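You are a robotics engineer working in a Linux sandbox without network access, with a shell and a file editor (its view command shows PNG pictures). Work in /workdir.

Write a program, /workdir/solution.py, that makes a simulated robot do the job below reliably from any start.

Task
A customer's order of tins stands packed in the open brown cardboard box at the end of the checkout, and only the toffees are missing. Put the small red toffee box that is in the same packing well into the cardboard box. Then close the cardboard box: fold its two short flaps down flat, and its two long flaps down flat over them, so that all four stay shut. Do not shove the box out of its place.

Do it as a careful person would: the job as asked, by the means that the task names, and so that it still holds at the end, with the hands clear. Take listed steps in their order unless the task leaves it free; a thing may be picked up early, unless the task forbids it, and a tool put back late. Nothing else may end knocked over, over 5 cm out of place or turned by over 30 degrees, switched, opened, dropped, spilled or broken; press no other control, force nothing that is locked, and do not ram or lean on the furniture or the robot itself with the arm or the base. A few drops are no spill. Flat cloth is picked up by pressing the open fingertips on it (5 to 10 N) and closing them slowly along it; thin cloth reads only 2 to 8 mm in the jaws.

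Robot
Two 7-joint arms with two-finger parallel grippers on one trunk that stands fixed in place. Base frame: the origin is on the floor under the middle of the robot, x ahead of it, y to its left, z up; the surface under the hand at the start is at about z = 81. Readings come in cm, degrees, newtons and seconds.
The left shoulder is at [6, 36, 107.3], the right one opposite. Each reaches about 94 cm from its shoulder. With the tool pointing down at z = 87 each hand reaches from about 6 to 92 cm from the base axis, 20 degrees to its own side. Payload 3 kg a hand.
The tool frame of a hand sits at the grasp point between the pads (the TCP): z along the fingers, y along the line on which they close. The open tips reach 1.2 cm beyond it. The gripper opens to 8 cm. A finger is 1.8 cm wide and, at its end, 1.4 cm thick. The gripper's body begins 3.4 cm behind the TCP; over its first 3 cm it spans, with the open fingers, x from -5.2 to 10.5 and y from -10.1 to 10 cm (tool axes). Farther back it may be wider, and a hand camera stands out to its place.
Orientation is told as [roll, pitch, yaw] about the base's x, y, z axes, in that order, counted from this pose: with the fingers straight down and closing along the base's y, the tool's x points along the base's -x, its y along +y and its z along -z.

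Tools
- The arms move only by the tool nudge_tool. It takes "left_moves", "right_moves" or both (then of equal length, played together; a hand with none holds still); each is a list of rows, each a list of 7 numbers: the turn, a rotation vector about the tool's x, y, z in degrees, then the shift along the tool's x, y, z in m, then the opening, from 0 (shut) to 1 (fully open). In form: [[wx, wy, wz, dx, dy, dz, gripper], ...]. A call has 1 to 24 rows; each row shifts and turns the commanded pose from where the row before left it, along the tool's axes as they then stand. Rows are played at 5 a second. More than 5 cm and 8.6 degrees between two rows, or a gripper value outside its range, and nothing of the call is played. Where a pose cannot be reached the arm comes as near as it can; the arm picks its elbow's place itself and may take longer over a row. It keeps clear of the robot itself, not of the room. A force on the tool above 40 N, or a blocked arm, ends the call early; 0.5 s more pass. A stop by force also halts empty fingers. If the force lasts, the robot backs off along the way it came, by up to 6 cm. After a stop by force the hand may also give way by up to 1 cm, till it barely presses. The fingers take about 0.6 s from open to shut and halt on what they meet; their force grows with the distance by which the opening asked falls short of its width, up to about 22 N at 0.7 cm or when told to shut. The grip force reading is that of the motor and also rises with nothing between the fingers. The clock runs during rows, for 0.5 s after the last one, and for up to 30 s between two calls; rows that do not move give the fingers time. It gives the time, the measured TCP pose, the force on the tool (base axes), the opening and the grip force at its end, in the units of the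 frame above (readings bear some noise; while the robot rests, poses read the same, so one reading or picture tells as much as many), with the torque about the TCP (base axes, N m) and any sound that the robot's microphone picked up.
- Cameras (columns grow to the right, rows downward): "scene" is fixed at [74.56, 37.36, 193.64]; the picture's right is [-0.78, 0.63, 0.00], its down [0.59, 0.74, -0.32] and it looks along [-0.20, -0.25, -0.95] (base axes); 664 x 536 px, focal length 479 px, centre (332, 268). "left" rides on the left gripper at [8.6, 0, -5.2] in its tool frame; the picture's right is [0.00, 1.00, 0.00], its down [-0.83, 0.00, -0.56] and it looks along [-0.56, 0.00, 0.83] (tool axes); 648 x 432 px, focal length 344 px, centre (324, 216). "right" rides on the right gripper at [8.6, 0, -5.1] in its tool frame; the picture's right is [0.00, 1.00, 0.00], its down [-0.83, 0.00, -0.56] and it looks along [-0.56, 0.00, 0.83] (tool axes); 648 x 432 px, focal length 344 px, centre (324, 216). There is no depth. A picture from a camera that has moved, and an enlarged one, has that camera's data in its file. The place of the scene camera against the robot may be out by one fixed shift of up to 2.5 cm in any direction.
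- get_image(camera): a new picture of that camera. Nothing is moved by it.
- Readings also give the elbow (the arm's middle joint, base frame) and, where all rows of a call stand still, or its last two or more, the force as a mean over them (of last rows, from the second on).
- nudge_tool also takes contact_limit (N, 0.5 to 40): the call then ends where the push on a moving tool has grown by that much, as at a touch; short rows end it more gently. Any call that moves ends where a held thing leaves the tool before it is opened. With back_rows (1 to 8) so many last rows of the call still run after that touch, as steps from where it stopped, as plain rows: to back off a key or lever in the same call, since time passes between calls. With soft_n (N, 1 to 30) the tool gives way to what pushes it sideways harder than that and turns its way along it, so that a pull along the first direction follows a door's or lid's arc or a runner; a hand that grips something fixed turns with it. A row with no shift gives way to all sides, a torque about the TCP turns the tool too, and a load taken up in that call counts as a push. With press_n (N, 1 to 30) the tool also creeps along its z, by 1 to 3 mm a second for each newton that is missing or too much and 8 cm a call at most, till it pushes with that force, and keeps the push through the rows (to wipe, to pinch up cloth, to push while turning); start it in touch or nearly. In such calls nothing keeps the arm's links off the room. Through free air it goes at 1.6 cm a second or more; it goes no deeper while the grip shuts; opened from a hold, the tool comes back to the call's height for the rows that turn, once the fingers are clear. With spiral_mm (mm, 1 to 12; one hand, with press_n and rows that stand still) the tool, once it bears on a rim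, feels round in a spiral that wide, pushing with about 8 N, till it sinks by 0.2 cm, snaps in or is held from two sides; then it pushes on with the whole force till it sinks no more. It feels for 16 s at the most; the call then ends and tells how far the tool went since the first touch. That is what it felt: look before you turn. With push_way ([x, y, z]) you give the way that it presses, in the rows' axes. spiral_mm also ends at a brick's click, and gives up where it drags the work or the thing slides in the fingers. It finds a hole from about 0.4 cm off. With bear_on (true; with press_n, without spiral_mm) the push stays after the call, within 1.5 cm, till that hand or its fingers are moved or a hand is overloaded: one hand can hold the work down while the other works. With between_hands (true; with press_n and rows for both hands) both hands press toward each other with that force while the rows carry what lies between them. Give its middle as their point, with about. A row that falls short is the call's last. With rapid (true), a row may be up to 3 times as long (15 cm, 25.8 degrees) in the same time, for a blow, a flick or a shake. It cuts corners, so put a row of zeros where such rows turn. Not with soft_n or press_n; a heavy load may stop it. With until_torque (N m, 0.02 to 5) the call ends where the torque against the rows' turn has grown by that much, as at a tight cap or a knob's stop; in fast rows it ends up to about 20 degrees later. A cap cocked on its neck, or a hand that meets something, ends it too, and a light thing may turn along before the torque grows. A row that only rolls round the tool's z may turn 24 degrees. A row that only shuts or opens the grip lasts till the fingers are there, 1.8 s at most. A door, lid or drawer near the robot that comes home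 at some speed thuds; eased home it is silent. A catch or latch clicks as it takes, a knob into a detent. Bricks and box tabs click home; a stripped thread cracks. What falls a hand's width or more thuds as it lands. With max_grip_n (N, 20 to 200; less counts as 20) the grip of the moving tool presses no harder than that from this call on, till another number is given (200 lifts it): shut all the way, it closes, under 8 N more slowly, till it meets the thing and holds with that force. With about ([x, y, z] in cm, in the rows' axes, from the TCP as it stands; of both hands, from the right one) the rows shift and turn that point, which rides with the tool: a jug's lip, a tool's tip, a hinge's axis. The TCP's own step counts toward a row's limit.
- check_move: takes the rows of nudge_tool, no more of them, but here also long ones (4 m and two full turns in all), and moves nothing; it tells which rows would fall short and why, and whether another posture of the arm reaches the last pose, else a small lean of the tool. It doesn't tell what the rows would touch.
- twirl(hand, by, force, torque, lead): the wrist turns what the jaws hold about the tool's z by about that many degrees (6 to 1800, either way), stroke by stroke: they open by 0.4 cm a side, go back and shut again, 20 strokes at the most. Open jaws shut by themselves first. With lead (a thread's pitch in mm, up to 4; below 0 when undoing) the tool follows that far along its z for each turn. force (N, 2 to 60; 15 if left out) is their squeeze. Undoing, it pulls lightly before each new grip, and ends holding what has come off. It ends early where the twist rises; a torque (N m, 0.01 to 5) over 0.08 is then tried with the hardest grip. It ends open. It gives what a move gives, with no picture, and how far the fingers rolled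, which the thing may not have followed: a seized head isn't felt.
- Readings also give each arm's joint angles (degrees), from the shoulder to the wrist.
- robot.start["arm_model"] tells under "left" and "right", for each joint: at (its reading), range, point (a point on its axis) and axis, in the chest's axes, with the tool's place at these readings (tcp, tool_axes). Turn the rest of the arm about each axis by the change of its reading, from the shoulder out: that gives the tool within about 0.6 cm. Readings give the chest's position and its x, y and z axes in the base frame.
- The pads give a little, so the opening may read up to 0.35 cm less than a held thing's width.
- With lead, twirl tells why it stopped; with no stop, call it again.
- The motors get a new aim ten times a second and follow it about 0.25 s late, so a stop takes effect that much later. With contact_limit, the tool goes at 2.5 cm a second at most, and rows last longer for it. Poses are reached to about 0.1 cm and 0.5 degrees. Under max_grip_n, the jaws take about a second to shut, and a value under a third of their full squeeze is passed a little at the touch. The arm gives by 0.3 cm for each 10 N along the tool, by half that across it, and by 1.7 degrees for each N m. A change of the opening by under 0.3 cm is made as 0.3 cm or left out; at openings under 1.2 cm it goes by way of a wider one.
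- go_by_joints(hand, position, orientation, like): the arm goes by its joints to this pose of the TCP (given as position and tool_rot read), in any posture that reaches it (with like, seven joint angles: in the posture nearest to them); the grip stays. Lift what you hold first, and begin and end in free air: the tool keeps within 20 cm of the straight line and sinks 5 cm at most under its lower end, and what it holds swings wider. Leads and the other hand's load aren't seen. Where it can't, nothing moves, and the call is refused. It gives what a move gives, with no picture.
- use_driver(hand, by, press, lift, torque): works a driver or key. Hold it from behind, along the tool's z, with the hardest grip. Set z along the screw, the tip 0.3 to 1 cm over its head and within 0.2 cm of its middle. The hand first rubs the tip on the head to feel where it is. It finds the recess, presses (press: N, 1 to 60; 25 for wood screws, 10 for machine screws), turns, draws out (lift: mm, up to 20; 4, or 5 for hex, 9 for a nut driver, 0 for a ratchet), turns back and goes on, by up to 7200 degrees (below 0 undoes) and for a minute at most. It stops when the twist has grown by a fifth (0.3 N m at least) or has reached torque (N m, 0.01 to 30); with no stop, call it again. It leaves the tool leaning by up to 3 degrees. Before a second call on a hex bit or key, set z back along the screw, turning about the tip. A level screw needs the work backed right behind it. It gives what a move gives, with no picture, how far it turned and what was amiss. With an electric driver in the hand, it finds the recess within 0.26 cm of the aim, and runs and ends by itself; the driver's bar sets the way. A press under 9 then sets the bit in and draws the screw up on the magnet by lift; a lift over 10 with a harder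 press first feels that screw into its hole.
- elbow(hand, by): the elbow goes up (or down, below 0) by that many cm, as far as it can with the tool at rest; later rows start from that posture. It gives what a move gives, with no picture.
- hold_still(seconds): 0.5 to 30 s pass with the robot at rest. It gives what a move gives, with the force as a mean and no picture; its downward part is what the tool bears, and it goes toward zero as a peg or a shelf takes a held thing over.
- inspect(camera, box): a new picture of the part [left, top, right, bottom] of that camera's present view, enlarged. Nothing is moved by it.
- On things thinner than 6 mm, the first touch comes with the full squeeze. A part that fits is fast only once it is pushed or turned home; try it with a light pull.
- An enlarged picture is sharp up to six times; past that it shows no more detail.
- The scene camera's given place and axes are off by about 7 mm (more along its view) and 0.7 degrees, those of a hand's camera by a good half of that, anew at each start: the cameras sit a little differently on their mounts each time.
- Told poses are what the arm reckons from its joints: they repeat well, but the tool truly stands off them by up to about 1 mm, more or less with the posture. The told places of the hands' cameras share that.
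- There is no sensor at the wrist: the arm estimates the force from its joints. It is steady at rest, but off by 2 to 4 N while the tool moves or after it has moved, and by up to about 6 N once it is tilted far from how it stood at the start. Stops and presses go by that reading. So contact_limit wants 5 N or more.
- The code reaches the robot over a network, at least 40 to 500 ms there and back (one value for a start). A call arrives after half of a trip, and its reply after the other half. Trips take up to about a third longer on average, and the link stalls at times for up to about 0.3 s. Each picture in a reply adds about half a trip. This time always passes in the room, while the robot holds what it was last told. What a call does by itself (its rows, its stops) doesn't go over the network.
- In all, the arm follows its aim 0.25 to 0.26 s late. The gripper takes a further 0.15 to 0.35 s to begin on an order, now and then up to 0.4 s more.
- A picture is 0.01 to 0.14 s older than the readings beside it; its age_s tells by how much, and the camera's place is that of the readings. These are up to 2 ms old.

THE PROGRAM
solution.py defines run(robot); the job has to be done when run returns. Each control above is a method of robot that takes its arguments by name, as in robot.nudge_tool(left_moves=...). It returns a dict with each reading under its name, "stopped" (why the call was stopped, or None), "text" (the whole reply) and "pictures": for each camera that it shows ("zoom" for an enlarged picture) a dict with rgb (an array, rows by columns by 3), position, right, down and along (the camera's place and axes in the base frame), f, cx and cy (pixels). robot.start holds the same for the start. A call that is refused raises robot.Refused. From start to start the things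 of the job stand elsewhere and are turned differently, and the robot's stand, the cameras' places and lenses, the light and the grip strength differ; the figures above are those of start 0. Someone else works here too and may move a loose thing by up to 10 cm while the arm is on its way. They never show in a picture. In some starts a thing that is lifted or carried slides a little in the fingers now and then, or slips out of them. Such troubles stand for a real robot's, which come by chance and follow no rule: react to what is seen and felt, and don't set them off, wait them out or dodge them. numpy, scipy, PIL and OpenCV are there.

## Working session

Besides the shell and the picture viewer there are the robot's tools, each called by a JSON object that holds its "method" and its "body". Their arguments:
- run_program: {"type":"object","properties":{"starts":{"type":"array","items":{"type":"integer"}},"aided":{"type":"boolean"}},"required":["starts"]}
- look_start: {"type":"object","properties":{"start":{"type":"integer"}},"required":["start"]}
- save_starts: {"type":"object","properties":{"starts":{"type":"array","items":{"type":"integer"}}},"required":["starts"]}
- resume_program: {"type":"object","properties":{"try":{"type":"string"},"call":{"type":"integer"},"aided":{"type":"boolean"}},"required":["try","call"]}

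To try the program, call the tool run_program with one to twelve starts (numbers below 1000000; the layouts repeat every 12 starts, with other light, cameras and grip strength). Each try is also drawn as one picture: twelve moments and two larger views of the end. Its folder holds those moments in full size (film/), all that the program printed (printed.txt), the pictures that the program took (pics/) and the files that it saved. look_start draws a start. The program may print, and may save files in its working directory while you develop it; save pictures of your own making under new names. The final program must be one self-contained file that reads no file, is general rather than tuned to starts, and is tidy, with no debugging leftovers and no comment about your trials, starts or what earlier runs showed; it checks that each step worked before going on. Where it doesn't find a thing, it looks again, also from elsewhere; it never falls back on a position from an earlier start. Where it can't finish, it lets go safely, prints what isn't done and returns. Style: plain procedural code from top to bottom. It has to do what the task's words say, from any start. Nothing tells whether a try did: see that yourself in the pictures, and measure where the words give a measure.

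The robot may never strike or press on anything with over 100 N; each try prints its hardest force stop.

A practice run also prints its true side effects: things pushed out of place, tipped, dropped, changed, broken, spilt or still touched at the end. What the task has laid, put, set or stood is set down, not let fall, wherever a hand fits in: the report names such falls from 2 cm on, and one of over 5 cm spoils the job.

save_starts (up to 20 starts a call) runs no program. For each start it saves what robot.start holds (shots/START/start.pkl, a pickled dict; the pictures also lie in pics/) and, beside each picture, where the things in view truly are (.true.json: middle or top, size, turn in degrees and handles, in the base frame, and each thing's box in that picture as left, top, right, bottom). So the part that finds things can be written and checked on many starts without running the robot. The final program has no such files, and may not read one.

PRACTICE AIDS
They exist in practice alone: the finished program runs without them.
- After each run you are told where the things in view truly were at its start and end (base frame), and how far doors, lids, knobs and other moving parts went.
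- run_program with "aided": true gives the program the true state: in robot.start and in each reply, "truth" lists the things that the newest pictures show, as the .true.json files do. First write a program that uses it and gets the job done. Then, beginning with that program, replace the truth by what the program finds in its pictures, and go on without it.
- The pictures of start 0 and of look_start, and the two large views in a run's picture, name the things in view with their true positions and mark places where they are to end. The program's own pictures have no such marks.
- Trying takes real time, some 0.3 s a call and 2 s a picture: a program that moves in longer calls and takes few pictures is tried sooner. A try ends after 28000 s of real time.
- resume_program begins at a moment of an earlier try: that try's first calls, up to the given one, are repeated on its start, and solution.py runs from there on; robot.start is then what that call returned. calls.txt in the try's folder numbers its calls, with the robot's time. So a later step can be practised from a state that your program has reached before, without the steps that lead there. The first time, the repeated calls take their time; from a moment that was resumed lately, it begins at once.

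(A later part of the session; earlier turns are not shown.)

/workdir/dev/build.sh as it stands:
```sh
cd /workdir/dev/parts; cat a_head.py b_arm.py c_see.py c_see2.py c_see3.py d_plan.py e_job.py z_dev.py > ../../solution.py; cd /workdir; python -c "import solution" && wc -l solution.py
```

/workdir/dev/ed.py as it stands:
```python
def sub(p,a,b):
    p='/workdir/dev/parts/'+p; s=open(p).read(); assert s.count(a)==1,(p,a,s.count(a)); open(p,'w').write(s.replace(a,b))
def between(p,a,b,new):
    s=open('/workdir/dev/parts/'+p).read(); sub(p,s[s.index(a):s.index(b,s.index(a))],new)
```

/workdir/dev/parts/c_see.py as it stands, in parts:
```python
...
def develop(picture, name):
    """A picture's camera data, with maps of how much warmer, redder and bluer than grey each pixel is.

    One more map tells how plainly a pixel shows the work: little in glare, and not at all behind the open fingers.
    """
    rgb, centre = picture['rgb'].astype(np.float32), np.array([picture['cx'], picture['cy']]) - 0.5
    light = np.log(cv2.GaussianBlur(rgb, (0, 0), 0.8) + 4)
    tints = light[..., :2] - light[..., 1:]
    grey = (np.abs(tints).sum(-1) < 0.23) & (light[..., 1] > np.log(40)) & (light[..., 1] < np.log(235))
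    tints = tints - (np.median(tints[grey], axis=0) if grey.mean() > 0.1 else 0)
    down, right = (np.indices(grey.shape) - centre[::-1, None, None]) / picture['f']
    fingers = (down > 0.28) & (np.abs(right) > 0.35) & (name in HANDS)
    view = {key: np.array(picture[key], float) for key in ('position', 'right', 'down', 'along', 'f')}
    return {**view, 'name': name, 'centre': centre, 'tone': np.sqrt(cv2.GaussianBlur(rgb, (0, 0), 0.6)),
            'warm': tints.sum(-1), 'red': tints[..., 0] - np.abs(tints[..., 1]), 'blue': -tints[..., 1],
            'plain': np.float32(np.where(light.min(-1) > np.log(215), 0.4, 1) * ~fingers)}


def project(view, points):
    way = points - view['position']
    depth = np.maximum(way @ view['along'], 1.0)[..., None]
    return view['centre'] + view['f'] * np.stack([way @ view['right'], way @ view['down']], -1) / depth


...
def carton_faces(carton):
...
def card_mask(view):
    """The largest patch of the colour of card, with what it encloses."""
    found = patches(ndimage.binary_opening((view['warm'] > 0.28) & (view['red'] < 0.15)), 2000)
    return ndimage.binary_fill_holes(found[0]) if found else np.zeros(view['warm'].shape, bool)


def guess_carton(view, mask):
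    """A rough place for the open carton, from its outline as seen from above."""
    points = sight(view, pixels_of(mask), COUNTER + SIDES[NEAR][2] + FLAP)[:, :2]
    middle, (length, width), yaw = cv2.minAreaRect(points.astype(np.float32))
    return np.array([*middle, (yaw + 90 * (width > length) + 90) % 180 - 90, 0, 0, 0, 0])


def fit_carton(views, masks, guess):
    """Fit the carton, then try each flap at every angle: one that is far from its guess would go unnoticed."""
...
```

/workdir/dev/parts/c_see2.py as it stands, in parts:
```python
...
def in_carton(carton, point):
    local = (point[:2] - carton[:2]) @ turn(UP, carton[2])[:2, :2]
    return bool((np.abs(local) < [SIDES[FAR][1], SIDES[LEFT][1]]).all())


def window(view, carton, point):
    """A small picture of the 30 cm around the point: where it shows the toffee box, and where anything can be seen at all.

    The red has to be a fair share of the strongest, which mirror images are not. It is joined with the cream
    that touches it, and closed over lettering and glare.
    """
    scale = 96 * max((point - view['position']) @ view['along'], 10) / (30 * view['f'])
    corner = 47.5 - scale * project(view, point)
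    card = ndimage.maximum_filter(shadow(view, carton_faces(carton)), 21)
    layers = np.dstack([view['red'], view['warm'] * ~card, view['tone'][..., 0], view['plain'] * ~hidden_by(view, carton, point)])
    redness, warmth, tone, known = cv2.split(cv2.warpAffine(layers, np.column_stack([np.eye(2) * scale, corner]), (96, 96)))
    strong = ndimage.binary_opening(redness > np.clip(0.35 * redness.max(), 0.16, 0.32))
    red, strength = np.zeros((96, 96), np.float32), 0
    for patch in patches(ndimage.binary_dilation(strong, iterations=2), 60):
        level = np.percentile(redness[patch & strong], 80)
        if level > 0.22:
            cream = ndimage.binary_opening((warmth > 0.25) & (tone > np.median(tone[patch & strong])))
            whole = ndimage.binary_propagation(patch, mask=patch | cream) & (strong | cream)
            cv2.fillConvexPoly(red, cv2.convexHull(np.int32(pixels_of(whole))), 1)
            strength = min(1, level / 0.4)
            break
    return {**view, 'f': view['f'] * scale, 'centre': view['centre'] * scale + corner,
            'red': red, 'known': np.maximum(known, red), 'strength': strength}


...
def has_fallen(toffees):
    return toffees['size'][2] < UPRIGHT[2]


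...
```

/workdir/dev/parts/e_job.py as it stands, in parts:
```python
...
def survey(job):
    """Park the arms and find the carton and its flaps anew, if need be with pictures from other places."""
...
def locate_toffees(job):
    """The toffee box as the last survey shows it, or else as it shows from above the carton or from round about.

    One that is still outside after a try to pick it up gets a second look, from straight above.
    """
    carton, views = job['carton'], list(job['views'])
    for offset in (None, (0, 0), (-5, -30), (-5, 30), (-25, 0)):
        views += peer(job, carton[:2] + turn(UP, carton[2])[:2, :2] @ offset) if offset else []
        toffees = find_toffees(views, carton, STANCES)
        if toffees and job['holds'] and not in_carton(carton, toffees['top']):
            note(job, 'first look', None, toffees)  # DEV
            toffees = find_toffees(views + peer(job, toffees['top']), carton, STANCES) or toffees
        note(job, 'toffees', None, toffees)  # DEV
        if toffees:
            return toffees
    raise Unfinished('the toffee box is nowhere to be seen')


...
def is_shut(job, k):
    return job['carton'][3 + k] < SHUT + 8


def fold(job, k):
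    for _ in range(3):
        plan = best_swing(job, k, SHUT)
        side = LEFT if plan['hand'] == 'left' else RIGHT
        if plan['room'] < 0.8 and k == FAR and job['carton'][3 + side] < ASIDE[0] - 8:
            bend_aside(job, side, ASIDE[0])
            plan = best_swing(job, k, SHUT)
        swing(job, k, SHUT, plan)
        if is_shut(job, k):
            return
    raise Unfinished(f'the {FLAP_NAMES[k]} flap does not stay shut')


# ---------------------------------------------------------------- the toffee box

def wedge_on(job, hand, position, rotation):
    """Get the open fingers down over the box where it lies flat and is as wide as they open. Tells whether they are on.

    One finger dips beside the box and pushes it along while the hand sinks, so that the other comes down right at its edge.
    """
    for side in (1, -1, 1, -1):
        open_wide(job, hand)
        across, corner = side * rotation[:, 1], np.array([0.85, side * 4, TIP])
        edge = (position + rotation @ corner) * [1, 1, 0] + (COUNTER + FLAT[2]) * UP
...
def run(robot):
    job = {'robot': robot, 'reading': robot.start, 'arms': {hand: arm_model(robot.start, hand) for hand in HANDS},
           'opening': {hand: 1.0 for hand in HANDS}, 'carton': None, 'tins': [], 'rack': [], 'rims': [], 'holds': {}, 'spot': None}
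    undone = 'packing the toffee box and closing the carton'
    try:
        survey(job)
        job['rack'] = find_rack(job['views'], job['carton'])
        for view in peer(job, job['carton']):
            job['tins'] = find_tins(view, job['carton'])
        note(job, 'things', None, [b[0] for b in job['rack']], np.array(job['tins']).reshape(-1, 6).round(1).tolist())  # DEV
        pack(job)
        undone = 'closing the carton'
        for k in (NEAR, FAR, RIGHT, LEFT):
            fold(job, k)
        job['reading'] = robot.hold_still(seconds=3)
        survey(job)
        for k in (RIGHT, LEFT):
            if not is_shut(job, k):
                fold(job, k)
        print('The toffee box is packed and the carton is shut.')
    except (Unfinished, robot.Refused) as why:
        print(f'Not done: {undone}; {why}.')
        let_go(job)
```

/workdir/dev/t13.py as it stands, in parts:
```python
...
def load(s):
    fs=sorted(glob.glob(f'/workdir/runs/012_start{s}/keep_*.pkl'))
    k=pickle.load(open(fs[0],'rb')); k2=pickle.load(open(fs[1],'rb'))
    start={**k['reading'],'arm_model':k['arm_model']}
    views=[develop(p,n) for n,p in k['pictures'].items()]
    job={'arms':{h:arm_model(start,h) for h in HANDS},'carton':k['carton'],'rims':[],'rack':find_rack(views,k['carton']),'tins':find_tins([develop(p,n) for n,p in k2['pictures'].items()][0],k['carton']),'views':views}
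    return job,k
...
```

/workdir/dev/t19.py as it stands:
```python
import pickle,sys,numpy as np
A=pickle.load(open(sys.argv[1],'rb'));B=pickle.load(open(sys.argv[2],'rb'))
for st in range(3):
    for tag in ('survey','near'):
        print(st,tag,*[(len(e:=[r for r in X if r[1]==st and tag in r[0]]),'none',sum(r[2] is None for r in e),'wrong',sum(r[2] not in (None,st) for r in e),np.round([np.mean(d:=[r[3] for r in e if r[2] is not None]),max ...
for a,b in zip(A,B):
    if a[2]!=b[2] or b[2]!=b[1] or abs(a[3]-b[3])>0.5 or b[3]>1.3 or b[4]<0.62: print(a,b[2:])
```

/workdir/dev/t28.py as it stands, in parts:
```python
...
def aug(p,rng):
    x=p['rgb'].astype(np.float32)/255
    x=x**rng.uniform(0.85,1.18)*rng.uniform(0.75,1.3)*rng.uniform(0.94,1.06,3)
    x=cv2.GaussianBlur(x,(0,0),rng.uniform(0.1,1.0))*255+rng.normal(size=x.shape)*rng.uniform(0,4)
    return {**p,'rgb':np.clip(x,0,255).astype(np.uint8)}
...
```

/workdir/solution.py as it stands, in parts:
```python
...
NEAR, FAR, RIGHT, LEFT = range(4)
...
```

View /workdir/dev/a.png

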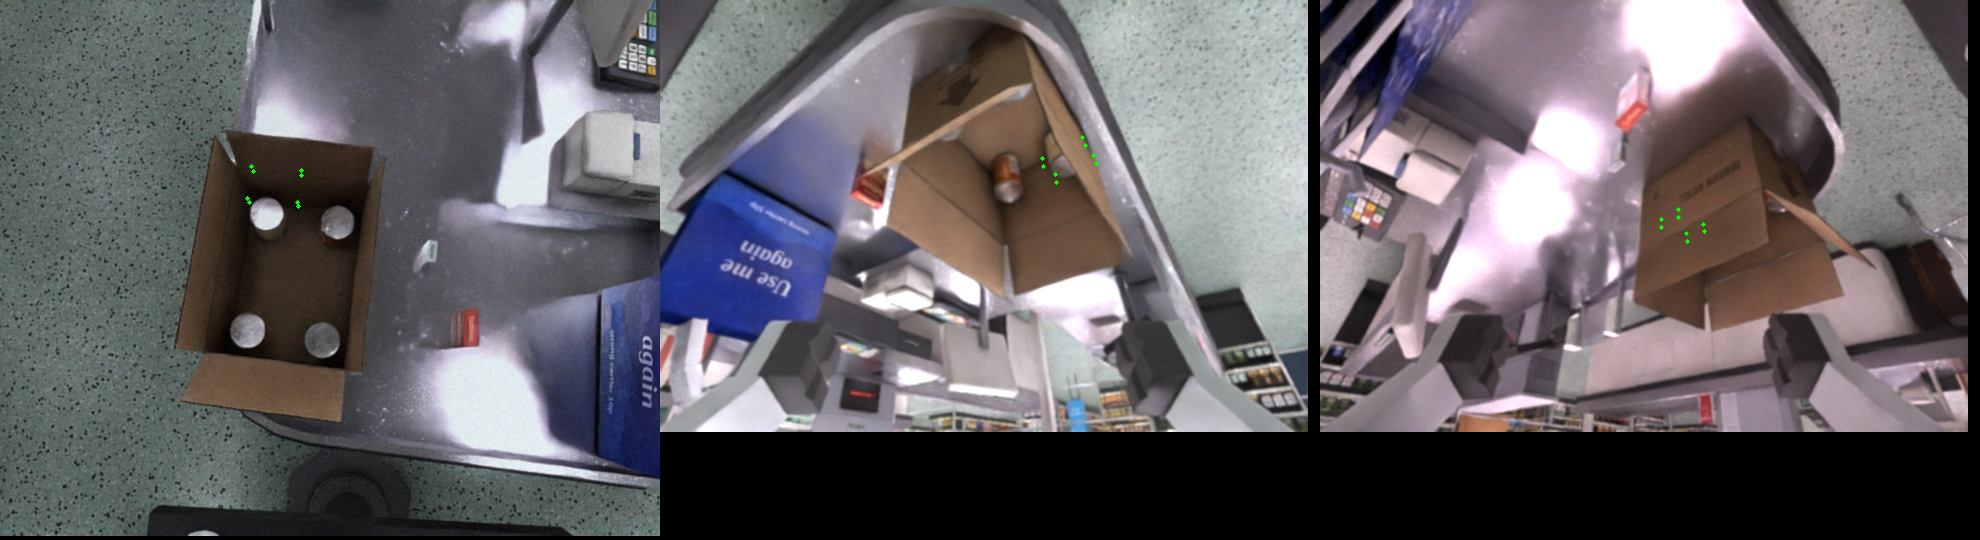

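```bash
cd /workdir; PYTHONPATH=dev python - <<'E'
from ed import *
sub('c_see2.py',"""    strong = ndimage.binary_opening(redness >""","""    redness = redness * ndimage.binary_dilation(known > 0, iterations=4)
    strong = ndimage.binary_opening(redness >""")
sub('e_job.py',"""    One that is still outside after a try to pick it up gets a second look, from straight above.
""","""    Unless it still stands untouched beside the carton, it gets a second look, from straight above.
""")
sub('e_job.py',"if toffees and job['holds'] and not in_carton(carton, toffees['top']):","if toffees and (job['holds'] or has_fallen(toffees) or in_carton(carton, toffees['top'])):")
E
bash dev/build.sh; cp /tmp/after.pkl /tmp/before.pkl; python dev/t18.py /tmp/after.pkl '012*' '029*' '032*' '009*'; python dev/t19.py /tmp/before.pkl /tmp/after.pkl | head -6
cat > dev/t30.py <<'E'
import sys; sys.path.insert(0,'/workdir/dev')
from t28 import *
rows=[]
for f,seed in (('runs/032_start60/keep_01_survey.pkl',2),('runs/032_start63/keep_01_survey.pkl',5),('runs/032_start61/keep_01_survey.pkl',3)):
    k=pickle.load(open(f,'rb')); rng=np.random.default_rng(zlib.crc32(f.encode())+seed)
    P={n:aug(p,rng) for n,p in k['pictures'].items()}
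    views=[S.develop(p,n) for n,p in P.items()]; masks=[S.card_mask(v) for v in views]
    c,shifts,share=S.fit_carton(views,masks,S.guess_carton(views[0],masks[0])); T=[]
    for v,(n,p),m,s in zip(views,P.items(),masks,shifts):
        im=p['rgb'][:,:,::-1].copy(); im[m,0]=200
        cv2.polylines(im,list(np.int32(S.project(v,S.carton_faces(c)-s))),True,(0,255,0))
        T.append(cv2.copyMakeBorder(im,0,300,0,300,0)[:500,:660])
    rows.append(np.hstack(T))
cv2.imwrite('dev/a.png',cv2.resize(np.vstack(rows),None,fx=0.8,fy=0.8,interpolation=cv2.INTER_AREA))
E
python dev/t30.py
```

```text
1195 solution.py
0 survey (137, 'none', 0, 'wrong', 1, array([0.5 , 1.6 , 0.82])) (137, 'none', 0, 'wrong', 1, array([0.5 , 1.6 , 0.82]))
0 near (54, 'none', 0, 'wrong', 0, array([0.39, 0.9 , 0.77])) (54, 'none', 0, 'wrong', 0, array([0.39, 0.9 , 0.77]))
1 survey (22, 'none', 0, 'wrong', 1, array([0.9 , 1.9 , 0.73])) (22, 'none', 0, 'wrong', 1, array([0.9 , 1.9 , 0.73]))
1 near (11, 'none', 0, 'wrong', 0, array([0.52, 0.9 , 0.77])) (11, 'none', 0, 'wrong', 0, array([0.52, 0.9 , 0.77]))
2 survey (56, 'none', 0, 'wrong', 1, array([0.81, 2.8 , 0.83])) (56, 'none', 0, 'wrong', 1, array([0.78, 2.4 , 0.83]))
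2 near (17, 'none', 0, 'wrong', 0, array([0.84, 2.5 , 0.83])) (17, 'none', 0, 'wrong', 0, array([0.84, 2.5 , 0.83]))
```

View /workdir/dev/a.png

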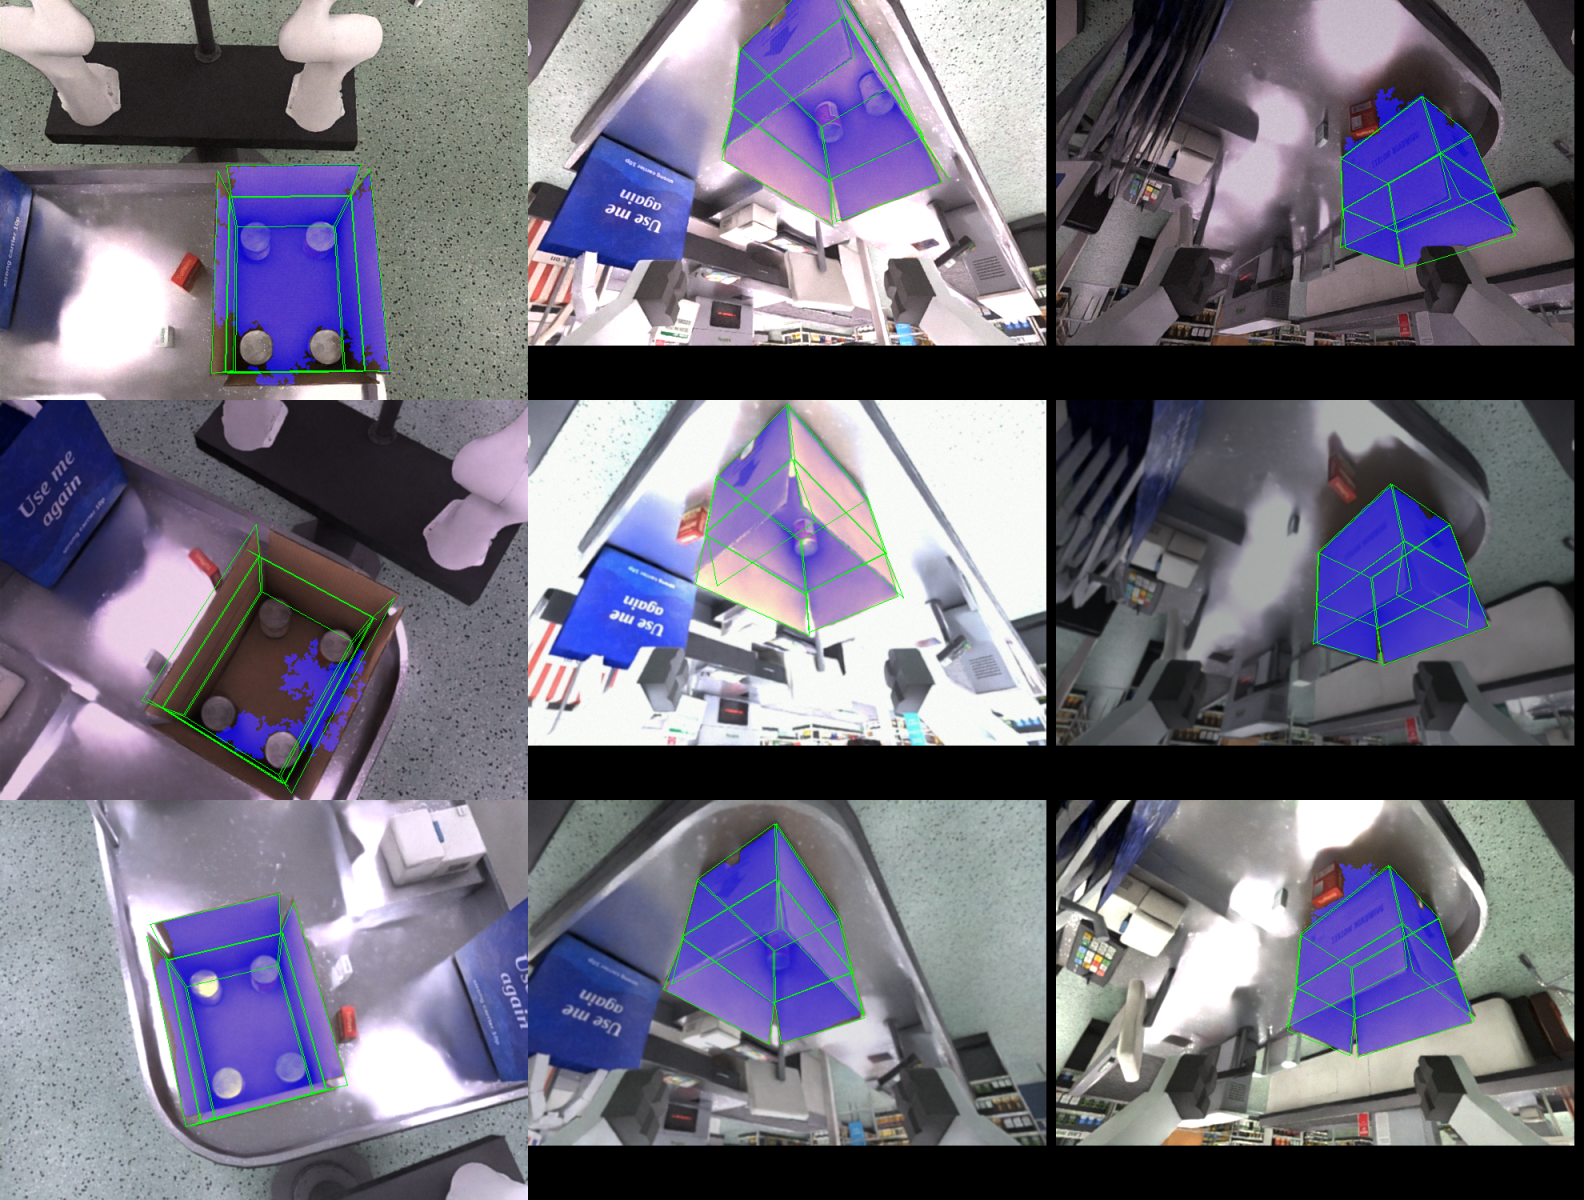

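```bash
cd /workdir; cat > dev/t31.py <<'E'
import pickle,glob,sys,numpy as np
sys.path.insert(0,'/workdir')
import solution as S
np.set_printoptions(precision=2)
R={n:[] for n in ('scene','left','right')}
for f in sorted(glob.glob('runs/0[13][24]_*/keep_01_survey.pkl')+glob.glob('shots/*/start.pkl')):
    k=pickle.load(open(f,'rb'))
    for n,p in k['pictures'].items():
        v=S.develop(p,n); m=v['warm']>0.28
        if m.sum()>5000: R[n].append([np.median(v['red'][m]),np.percentile(v['red'][m],85),np.median(v['warm'][m])])
for n,r in R.items(): print(n,len(r)); print(np.percentile(r,[0,5,50,95,100],axis=0).T)
E
python dev/t31.py
```

```text
scene 108
[[-0.07 -0.07 -0.04  0.01  0.07]
 [-0.04 -0.03 -0.01  0.05  0.11]
 [ 0.42  0.44  0.47  0.49  0.51]]
left 108
[[-0.08 -0.03  0.05  0.08  0.09]
 [-0.04  0.    0.08  0.11  0.12]
 [ 0.46  0.47  0.5   0.53  0.54]]
right 108
[[-0.1  -0.1  -0.07 -0.05 -0.04]
 [-0.07 -0.06 -0.04 -0.01 -0.01]
 [ 0.44  0.45  0.49  0.52  0.54]]
```

```bash
cd /workdir; PYTHONPATH=dev python - <<'E'
from ed import *
sub('c_see.py','''    """A picture's camera data, with maps of how much warmer, redder and bluer than grey each pixel is.
''','''    """A picture's camera data, with maps of how much warmer and bluer than grey, and redder than card, each pixel is.
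''')
sub('c_see.py',"""    down, right = (np""","""    warm, red = tints.sum(-1), tints[..., 0] - np.abs(tints[..., 1])
    card = (warm > 0.35) & (np.abs(red) < 0.25)
    red = red - (np.median(red[card]) + 0.04 if card.mean() > 0.06 else 0)
    down, right = (np""")
sub('c_see.py',"""'warm': tints.sum(-1), 'red': tints[..., 0] - np.abs(tints[..., 1]), 'blue'""","""'warm': warm, 'red': red, 'blue'""")
E
bash dev/build.sh; cp /tmp/after.pkl /tmp/before.pkl; python dev/t18.py /tmp/after.pkl '012*' '029*' '032*' '009*'; python dev/t19.py /tmp/before.pkl /tmp/after.pkl;  for i in 1 2 3 5 6 7 8; do python dev/t28.py $i; done
```

```text
1198 solution.py
0 survey (137, 'none', 0, 'wrong', 1, array([0.5 , 1.6 , 0.82])) (137, 'none', 0, 'wrong', 2, array([0.52, 2.1 , 0.82]))
0 near (54, 'none', 0, 'wrong', 0, array([0.39, 0.9 , 0.77])) (54, 'none', 0, 'wrong', 0, array([0.41, 1.  , 0.79]))
1 survey (22, 'none', 0, 'wrong', 1, array([0.9 , 1.9 , 0.73])) (22, 'none', 0, 'wrong', 1, array([0.9 , 1.7 , 0.73]))
1 near (11, 'none', 0, 'wrong', 0, array([0.52, 0.9 , 0.77])) (11, 'none', 0, 'wrong', 0, array([0.51, 0.9 , 0.78]))
2 survey (56, 'none', 0, 'wrong', 1, array([0.78, 2.4 , 0.83])) (56, 'none', 0, 'wrong', 1, array([0.75, 2.3 , 0.83]))
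2 near (17, 'none', 0, 'wrong', 0, array([0.84, 2.5 , 0.83])) (17, 'none', 0, 'wrong', 0, array([0.79, 2.2 , 0.83]))
('00939_06_survey', 0, 0, 0.5, 0.6, True) (0, 0.5, 0.6, True)
('00940_07_survey', 0, 0, 0.5, 0.83, True) (1, 2.1, 0.75, True)
('02951_12_survey', 1, 1, 1.5, 0.59, True) (1, 1.6, 0.58, True)
('02951_13_survey', 1, 1, 1.6, 0.58, True) (1, 1.5, 0.58, True)
('02957_05_survey', 0, 2, 1.6, 0.74, False) (2, 1.7, 0.75, False)
('02958_07_survey', 1, 1, 1.9, 0.79, True) (1, 1.5, 0.78, True)
('02958_08_survey', 1, 1, 1.6, 0.81, True) (1, 1.7, 0.79, True)
('03250_04_survey', 1, 2, 1.7, 0.85, False) (2, 1.7, 0.85, False)
('03250_06_survey', 2, 2, 2.4, 0.71, False) (2, 2.3, 0.71, False)
('03254_09_near', 2, 2, 2.5, 0.77, False) (2, 2.2, 0.78, False)
('03254_12_near', 2, 2, 1.6, 0.79, False) (2, 1.4, 0.8, False)
('03256_12_survey', 0, 0, 1.4, 0.67, True) (0, 1.4, 0.72, True)
('03256_13_survey', 0, 0, 1.4, 0.68, True) (0, 1.5, 0.68, True)
('03263_03_survey', 2, 2, 0.9, 0.59, False) (2, 0.3, 0.6, False)
('03266_05_survey', 2, 0, 2.3, 0.78, False) (0, 2.2, 0.79, False)
('03269_13_survey', 0, 0, 1.5, 0.67, True) (0, 1.5, 0.66, True)
('03269_14_survey', 0, 0, 1.5, 0.67, True) (0, 1.7, 0.67, True)
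105 share [81. 86. 92.] err max [1.  0.6 0.7 7.3 2.8 2.2 2.3] rms [0.4 0.3 0.3 0.8 1.  1.  0.9]
012_start57/keep_01_survey 0.9 [-0.1 -0.   0.6 -7.3  0.9  1.1 -0.8] 0.86 0.1
105 share [76. 86. 92.] err max [1.  0.6 0.7 7.2 2.4 2.3 2.5] rms [0.4 0.3 0.3 0.8 1.  1.  0.9]
012_start57/keep_01_survey 0.91 [-0.1 -0.1  0.7 -7.2  1.1  0.8 -0.4] 0.86 0.1
032_start54/keep_01_survey 0.89 [-0.7 -0.1  0.5 -0.1  1.   0.5  0.3] 0.56 1.0
105 share [78. 86. 93.] err max [1.  0.6 0.7 7.4 6.8 2.8 2.3] rms [0.4 0.3 0.3 1.1 1.2 1.  0.9]
012_start51/keep_04_survey 0.87 [-0.4  0.2 -0.2 -0.7  1.1 -0.4  1.9] 0.61 0.2
012_start57/keep_01_survey 0.92 [-0.1 -0.1  0.7 -7.4  1.1  1.  -0.5] 0.83 0.1
032_start61/keep_01_survey 0.78 [-0.5  0.1  0.4 -6.9  6.8  2.8 -1.7] 0.77 0.3
105 share [82. 86. 93.] err max [1.  0.6 0.7 7.2 6.9 2.3 2.5] rms [0.4 0.3 0.3 1.1 1.2 1.  0.9]
012_start57/keep_01_survey 0.89 [-0.1 -0.1  0.7 -7.2  1.1  0.9 -0.3] 0.86 0.1
032_start61/keep_01_survey 0.82 [-0.4  0.1  0.5 -7.1  6.9  2.3 -1.7] 0.76 0.4
105 share [51. 85. 92.] err max [ 1.   0.6  0.7  7.  85.1 21.9 18. ] rms [0.4 0.3 0.3 1.1 8.4 2.4 2. ]
012_start54/keep_03_survey 0.87 [-0.6 -0.2  0.5 -1.1  1.1  0.5  0.2] 0.61 0.9
012_start57/keep_01_survey 0.9 [-0.1 -0.1  0.6 -7.   1.1  0.8 -0.3] 0.86 0.1
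032_start61/keep_01_survey 0.78 [-0.5  0.   0.5 -6.9  6.3  2.5 -1.9] 0.76 0.2
032_start63/keep_01_survey 0.51 [  0.6  -0.3   0.6   3.5 -85.1 -21.9  18. ] 0.62 0.7
105 share [83. 86. 93.] err max [1.  0.6 0.7 7.3 5.8 2.2 2.3] rms [0.4 0.3 0.3 1.1 1.1 1.  0.9]
012_start57/keep_01_survey 0.91 [-0.1 -0.1  0.7 -7.3  1.2  1.  -0.4] 0.87 0.1
032_start61/keep_01_survey 0.83 [-0.5  0.   0.4 -7.1  5.8  2.  -1.8] 0.77 0.2
105 share [79. 86. 93.] err max [1.  0.6 0.7 7.9 2.3 2.2 2.2] rms [0.4 0.3 0.3 0.9 1.  1.1 0.9]
012_start56/keep_10_survey 0.95 [ 1.  -0.2  0.3  0.   0.   1.7  1.6] 1 0
012_start57/keep_01_survey 0.92 [-0.1 -0.   0.7 -7.9  0.9  1.2 -0.8] 0.86 0.1
```

```bash
cd /workdir; PYTHONPATH=dev python - <<'E'
from ed import *
sub('e_job.py',"""        for k in (NEAR, FAR, RIGHT, LEFT):
            fold(job, k)
        job['reading'] = robot.hold_still(seconds=3)
        survey(job)
        for k in (RIGHT, LEFT):
            if not is_shut(job, k):
                fold(job, k)
""","""        close(job, (NEAR, FAR))
        close(job, (RIGHT, LEFT))
""")
sub('e_job.py',"""flap does not stay shut')
""","""flap does not stay shut')


def close(job, flaps):
    \"\"\"Fold a pair of flaps down, give the card time to spring back, and fold again whichever did.\"\"\"
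    for k in flaps:
        fold(job, k)
    job['reading'] = job['robot'].hold_still(seconds=3)
    survey(job)
    for k in flaps:
        if not is_shut(job, k):
            fold(job, k)
""")
E
cat > dev/final.sh <<'E'
cd /workdir/dev/parts
python - <<'P'
import re
parts=[open(n+'.py').read().strip('\n') for n in 'a_head b_arm c_see c_see2 c_see3 d_plan e_job'.split()]
s='\n\n\n'.join(parts)+'\n'
s=''.join(l for l in s.splitlines(True) if not l.rstrip().endswith('# DEV'))
assert not re.search(r'\b(note|keep|brief|pickle|DEV|truth)\b|open\(',s)
open('/workdir/solution.py','w').write(s)
P
cd /workdir; python -c "import solution" && wc -l solution.py
E
bash dev/final.sh; awk 'length>120{print FILENAME":"FNR": "$0}' solution.py | cut -c13-; python -m pyflakes solution.py 2>&1 | head
```

```text
1142 solution.py
41: PARKED = np.array([-5.0, -40.0, -4.0, 94.0, 10.0, 111.0, -42.0])   # an arm's joints with its hand high and looking at the work
110:         blocks.append((pivot - UP * height / 2, np.column_stack([out, along, UP]), np.array([CARD, half + CARD, height / 2])))
111:         blocks.append((pivot + span * FLAP / 2, np.column_stack([normal, along, span]), np.array([CARD, half, FLAP / 2])))
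150:         error = np.hstack([(position - tcp) / 100, Rotation.from_matrix(rotation @ tool.transpose(0, 2, 1)).as_rotvec()])
154:         step = np.degrees(slopes @ np.linalg.solve(slopes.transpose(0, 2, 1) @ slopes + 1e-4 * np.eye(6), error[..., None]))[..., 0]
186:     return np.array([[0, side * (width / 2 + aside), z, 1.1] for side in (-1, 1) for aside, z in ((0.6, 0.2), (1.5, -2.2))])
284:     job['reading'] = job['robot'].nudge_tool(**{hand + '_moves': [[0, 0, 0, 0, 0, 0, job['opening'][hand]]] * 4}, **limits)
314:     """Drive the arm to these joint angles. If the robot finds no way, it goes in shorter stretches, and at last by rows."""
319:         job['reading'] = job['robot'].go_by_joints(hand=hand, position=tcp[-1].tolist(), orientation=angles.tolist(), like=joints.tolist())
328:     """Go through free air to these joint angles, in an arch if that leaves more room. Gives why it was stopped, or None."""
417:     """For points on the rim of the covered pixels: how far along its normal each has a sharp edge with the mask inside it.
424:     on_rim = (np.abs(sides[:, 0] - sides[:, 1]) > 0.9) & ((pixels > 6) & (pixels < np.array(mask.shape[::-1]) - 7)).all(1)
455:             find_edges(view, mask, shadow(view, faces_of(numbers[:count]) - shift), p.reshape(-1, 2), n.reshape(-1, 2), reach)
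458:         slopes = np.stack([dot(outlines(numbers + nudge) - pixels, normals).ravel()[found] * 100 for nudge in np.diag(spread / 100)], 1)
465:     return numbers[:count], numbers[count:].reshape(-1, 3), (np.abs(misses - slopes @ change) < 2.5).sum() / max(on_rim.sum(), 20)
473:             faces.append(pivot + outside + np.array([-half * along, half * along, half * along + way, way - half * along]))
493:         carton, shifts, share = fit_outline(views, masks, carton_faces, guess, [5, 5, 10, 10, 10, 10, 10], (30, 20, 10, 6, 4, 4))
520:     """A small picture of the 30 cm around the point: where it shows the toffee box, and where anything can be seen at all.
528:     layers = np.dstack([view['red'], view['warm'] * ~card, view['tone'][..., 0], view['plain'] * ~hidden_by(view, carton, point)])
529:     redness, warmth, tone, known = cv2.split(cv2.warpAffine(layers, np.column_stack([np.eye(2) * scale, corner]), (96, 96)))
570:                                       options={'initial_simplex': first + np.vstack([np.diag([2, 2, 25]), [-1, -1, -15]]),
577:     """The best fit of the toffee box, in one of the stances, to a red patch in the packing well; None if there is none."""
582:             for patch in patches(ndimage.binary_closing(ndimage.binary_opening(view['red'] > 0.22), iterations=3), 60)[:6]:
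584:                 if seed[0] > 25 and np.linalg.norm(seed[:2] - carton[:2]) < WELL and all(np.linalg.norm(seed - old) > 4 for old in seeds):
599:     """Blocks for the rack of carrier bags, which stands where the pack of bags covers the most blue and the least else."""
643:     joints, room = rehearse(job['arms'][hand], positions[:, None], rotations[:, None], swivel, [obstacles(job)], [[finger_balls(8)]])
644:     return {'hand': hand, **best_of(np.minimum(room, 4) - 0.01 * np.abs(joints - PARKED).sum(1), room=room, joints=joints)}
658:     The height is the TCP's over the foot of the box; the balls, in tool axes, cover the box and the fingers as they let go.
686:     """Blocks for the near and far rim of the packing well, taken to be just this far beyond what is seen to lie in it."""
689:     return [(middle + side * (max(*side * corners, SIDES[FAR][1] + 5) + slack + 10) * axes[:, 0], axes, np.array([10, 80, RIM]))
705:     joints, room = rehearse(arm, positions, rotations, swivel, [obstacles(job)] * steps, [[finger_balls(8), hold['balls']]] * steps)
707:     score = np.minimum(room, 3) + 0.05 * np.minimum(room, 6) - 0.04 * np.abs(cant) - 0.004 * np.abs(swivel) - 0.002 * np.abs(joints[:, 6] + 20)
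755:     """The handiest straight way to this hold on the toffee box, where it hovers high over the carton with these axes."""
761:     joints, room = rehearse(job['arms'][hand], positions, rotations, swivel, [obstacles(job)] * len(way), [[hold['balls']]] * len(way))
828:     way_out = raised(arm, positions[-1], positions[-1][:, 2:] + np.linspace(0.2, 1, 5) * (COUNTER + 49 - positions[-1][:, 2:]))
839:     return {'hand': hand, 'angles': angles, **best_of(score, room=room, joints=joints, positions=positions, rotations=rotations)}
867:         guesses = [guess_carton(view, mask) for view, mask in zip(views, masks) if view['along'][2] < -0.85 and mask.any()]
902:     """Push a flap round and look at the outcome. A flap counts as shut only where the hand has felt it reach its stop."""
963:     One finger dips beside the box and pushes it along while the hand sinks, so that the other comes down right at its edge.
1014:     """Carry the toffee box to one of the spots and let go once it stands. If it meets something sooner, it comes up again."""
1037:     if holding(job, giver) and not any(move(job, name, plan['positions'], plan['rotations'], contact_limit=9) for name, plan in plans.items()):
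1067:     """Press the fingertips lightly on the toffee box and slide it to the spot, unless the near flap has to be righted first."""
1094:     """Get the toffee box into the carton. Each round begins with a look, as the box may have been moved or have slipped."""
1128:            'opening': {hand: 1.0 for hand in HANDS}, 'carton': None, 'tins': [], 'rack': [], 'rims': [], 'holds': {}, 'spot': None}
python3.13: No module named pyflakes
```

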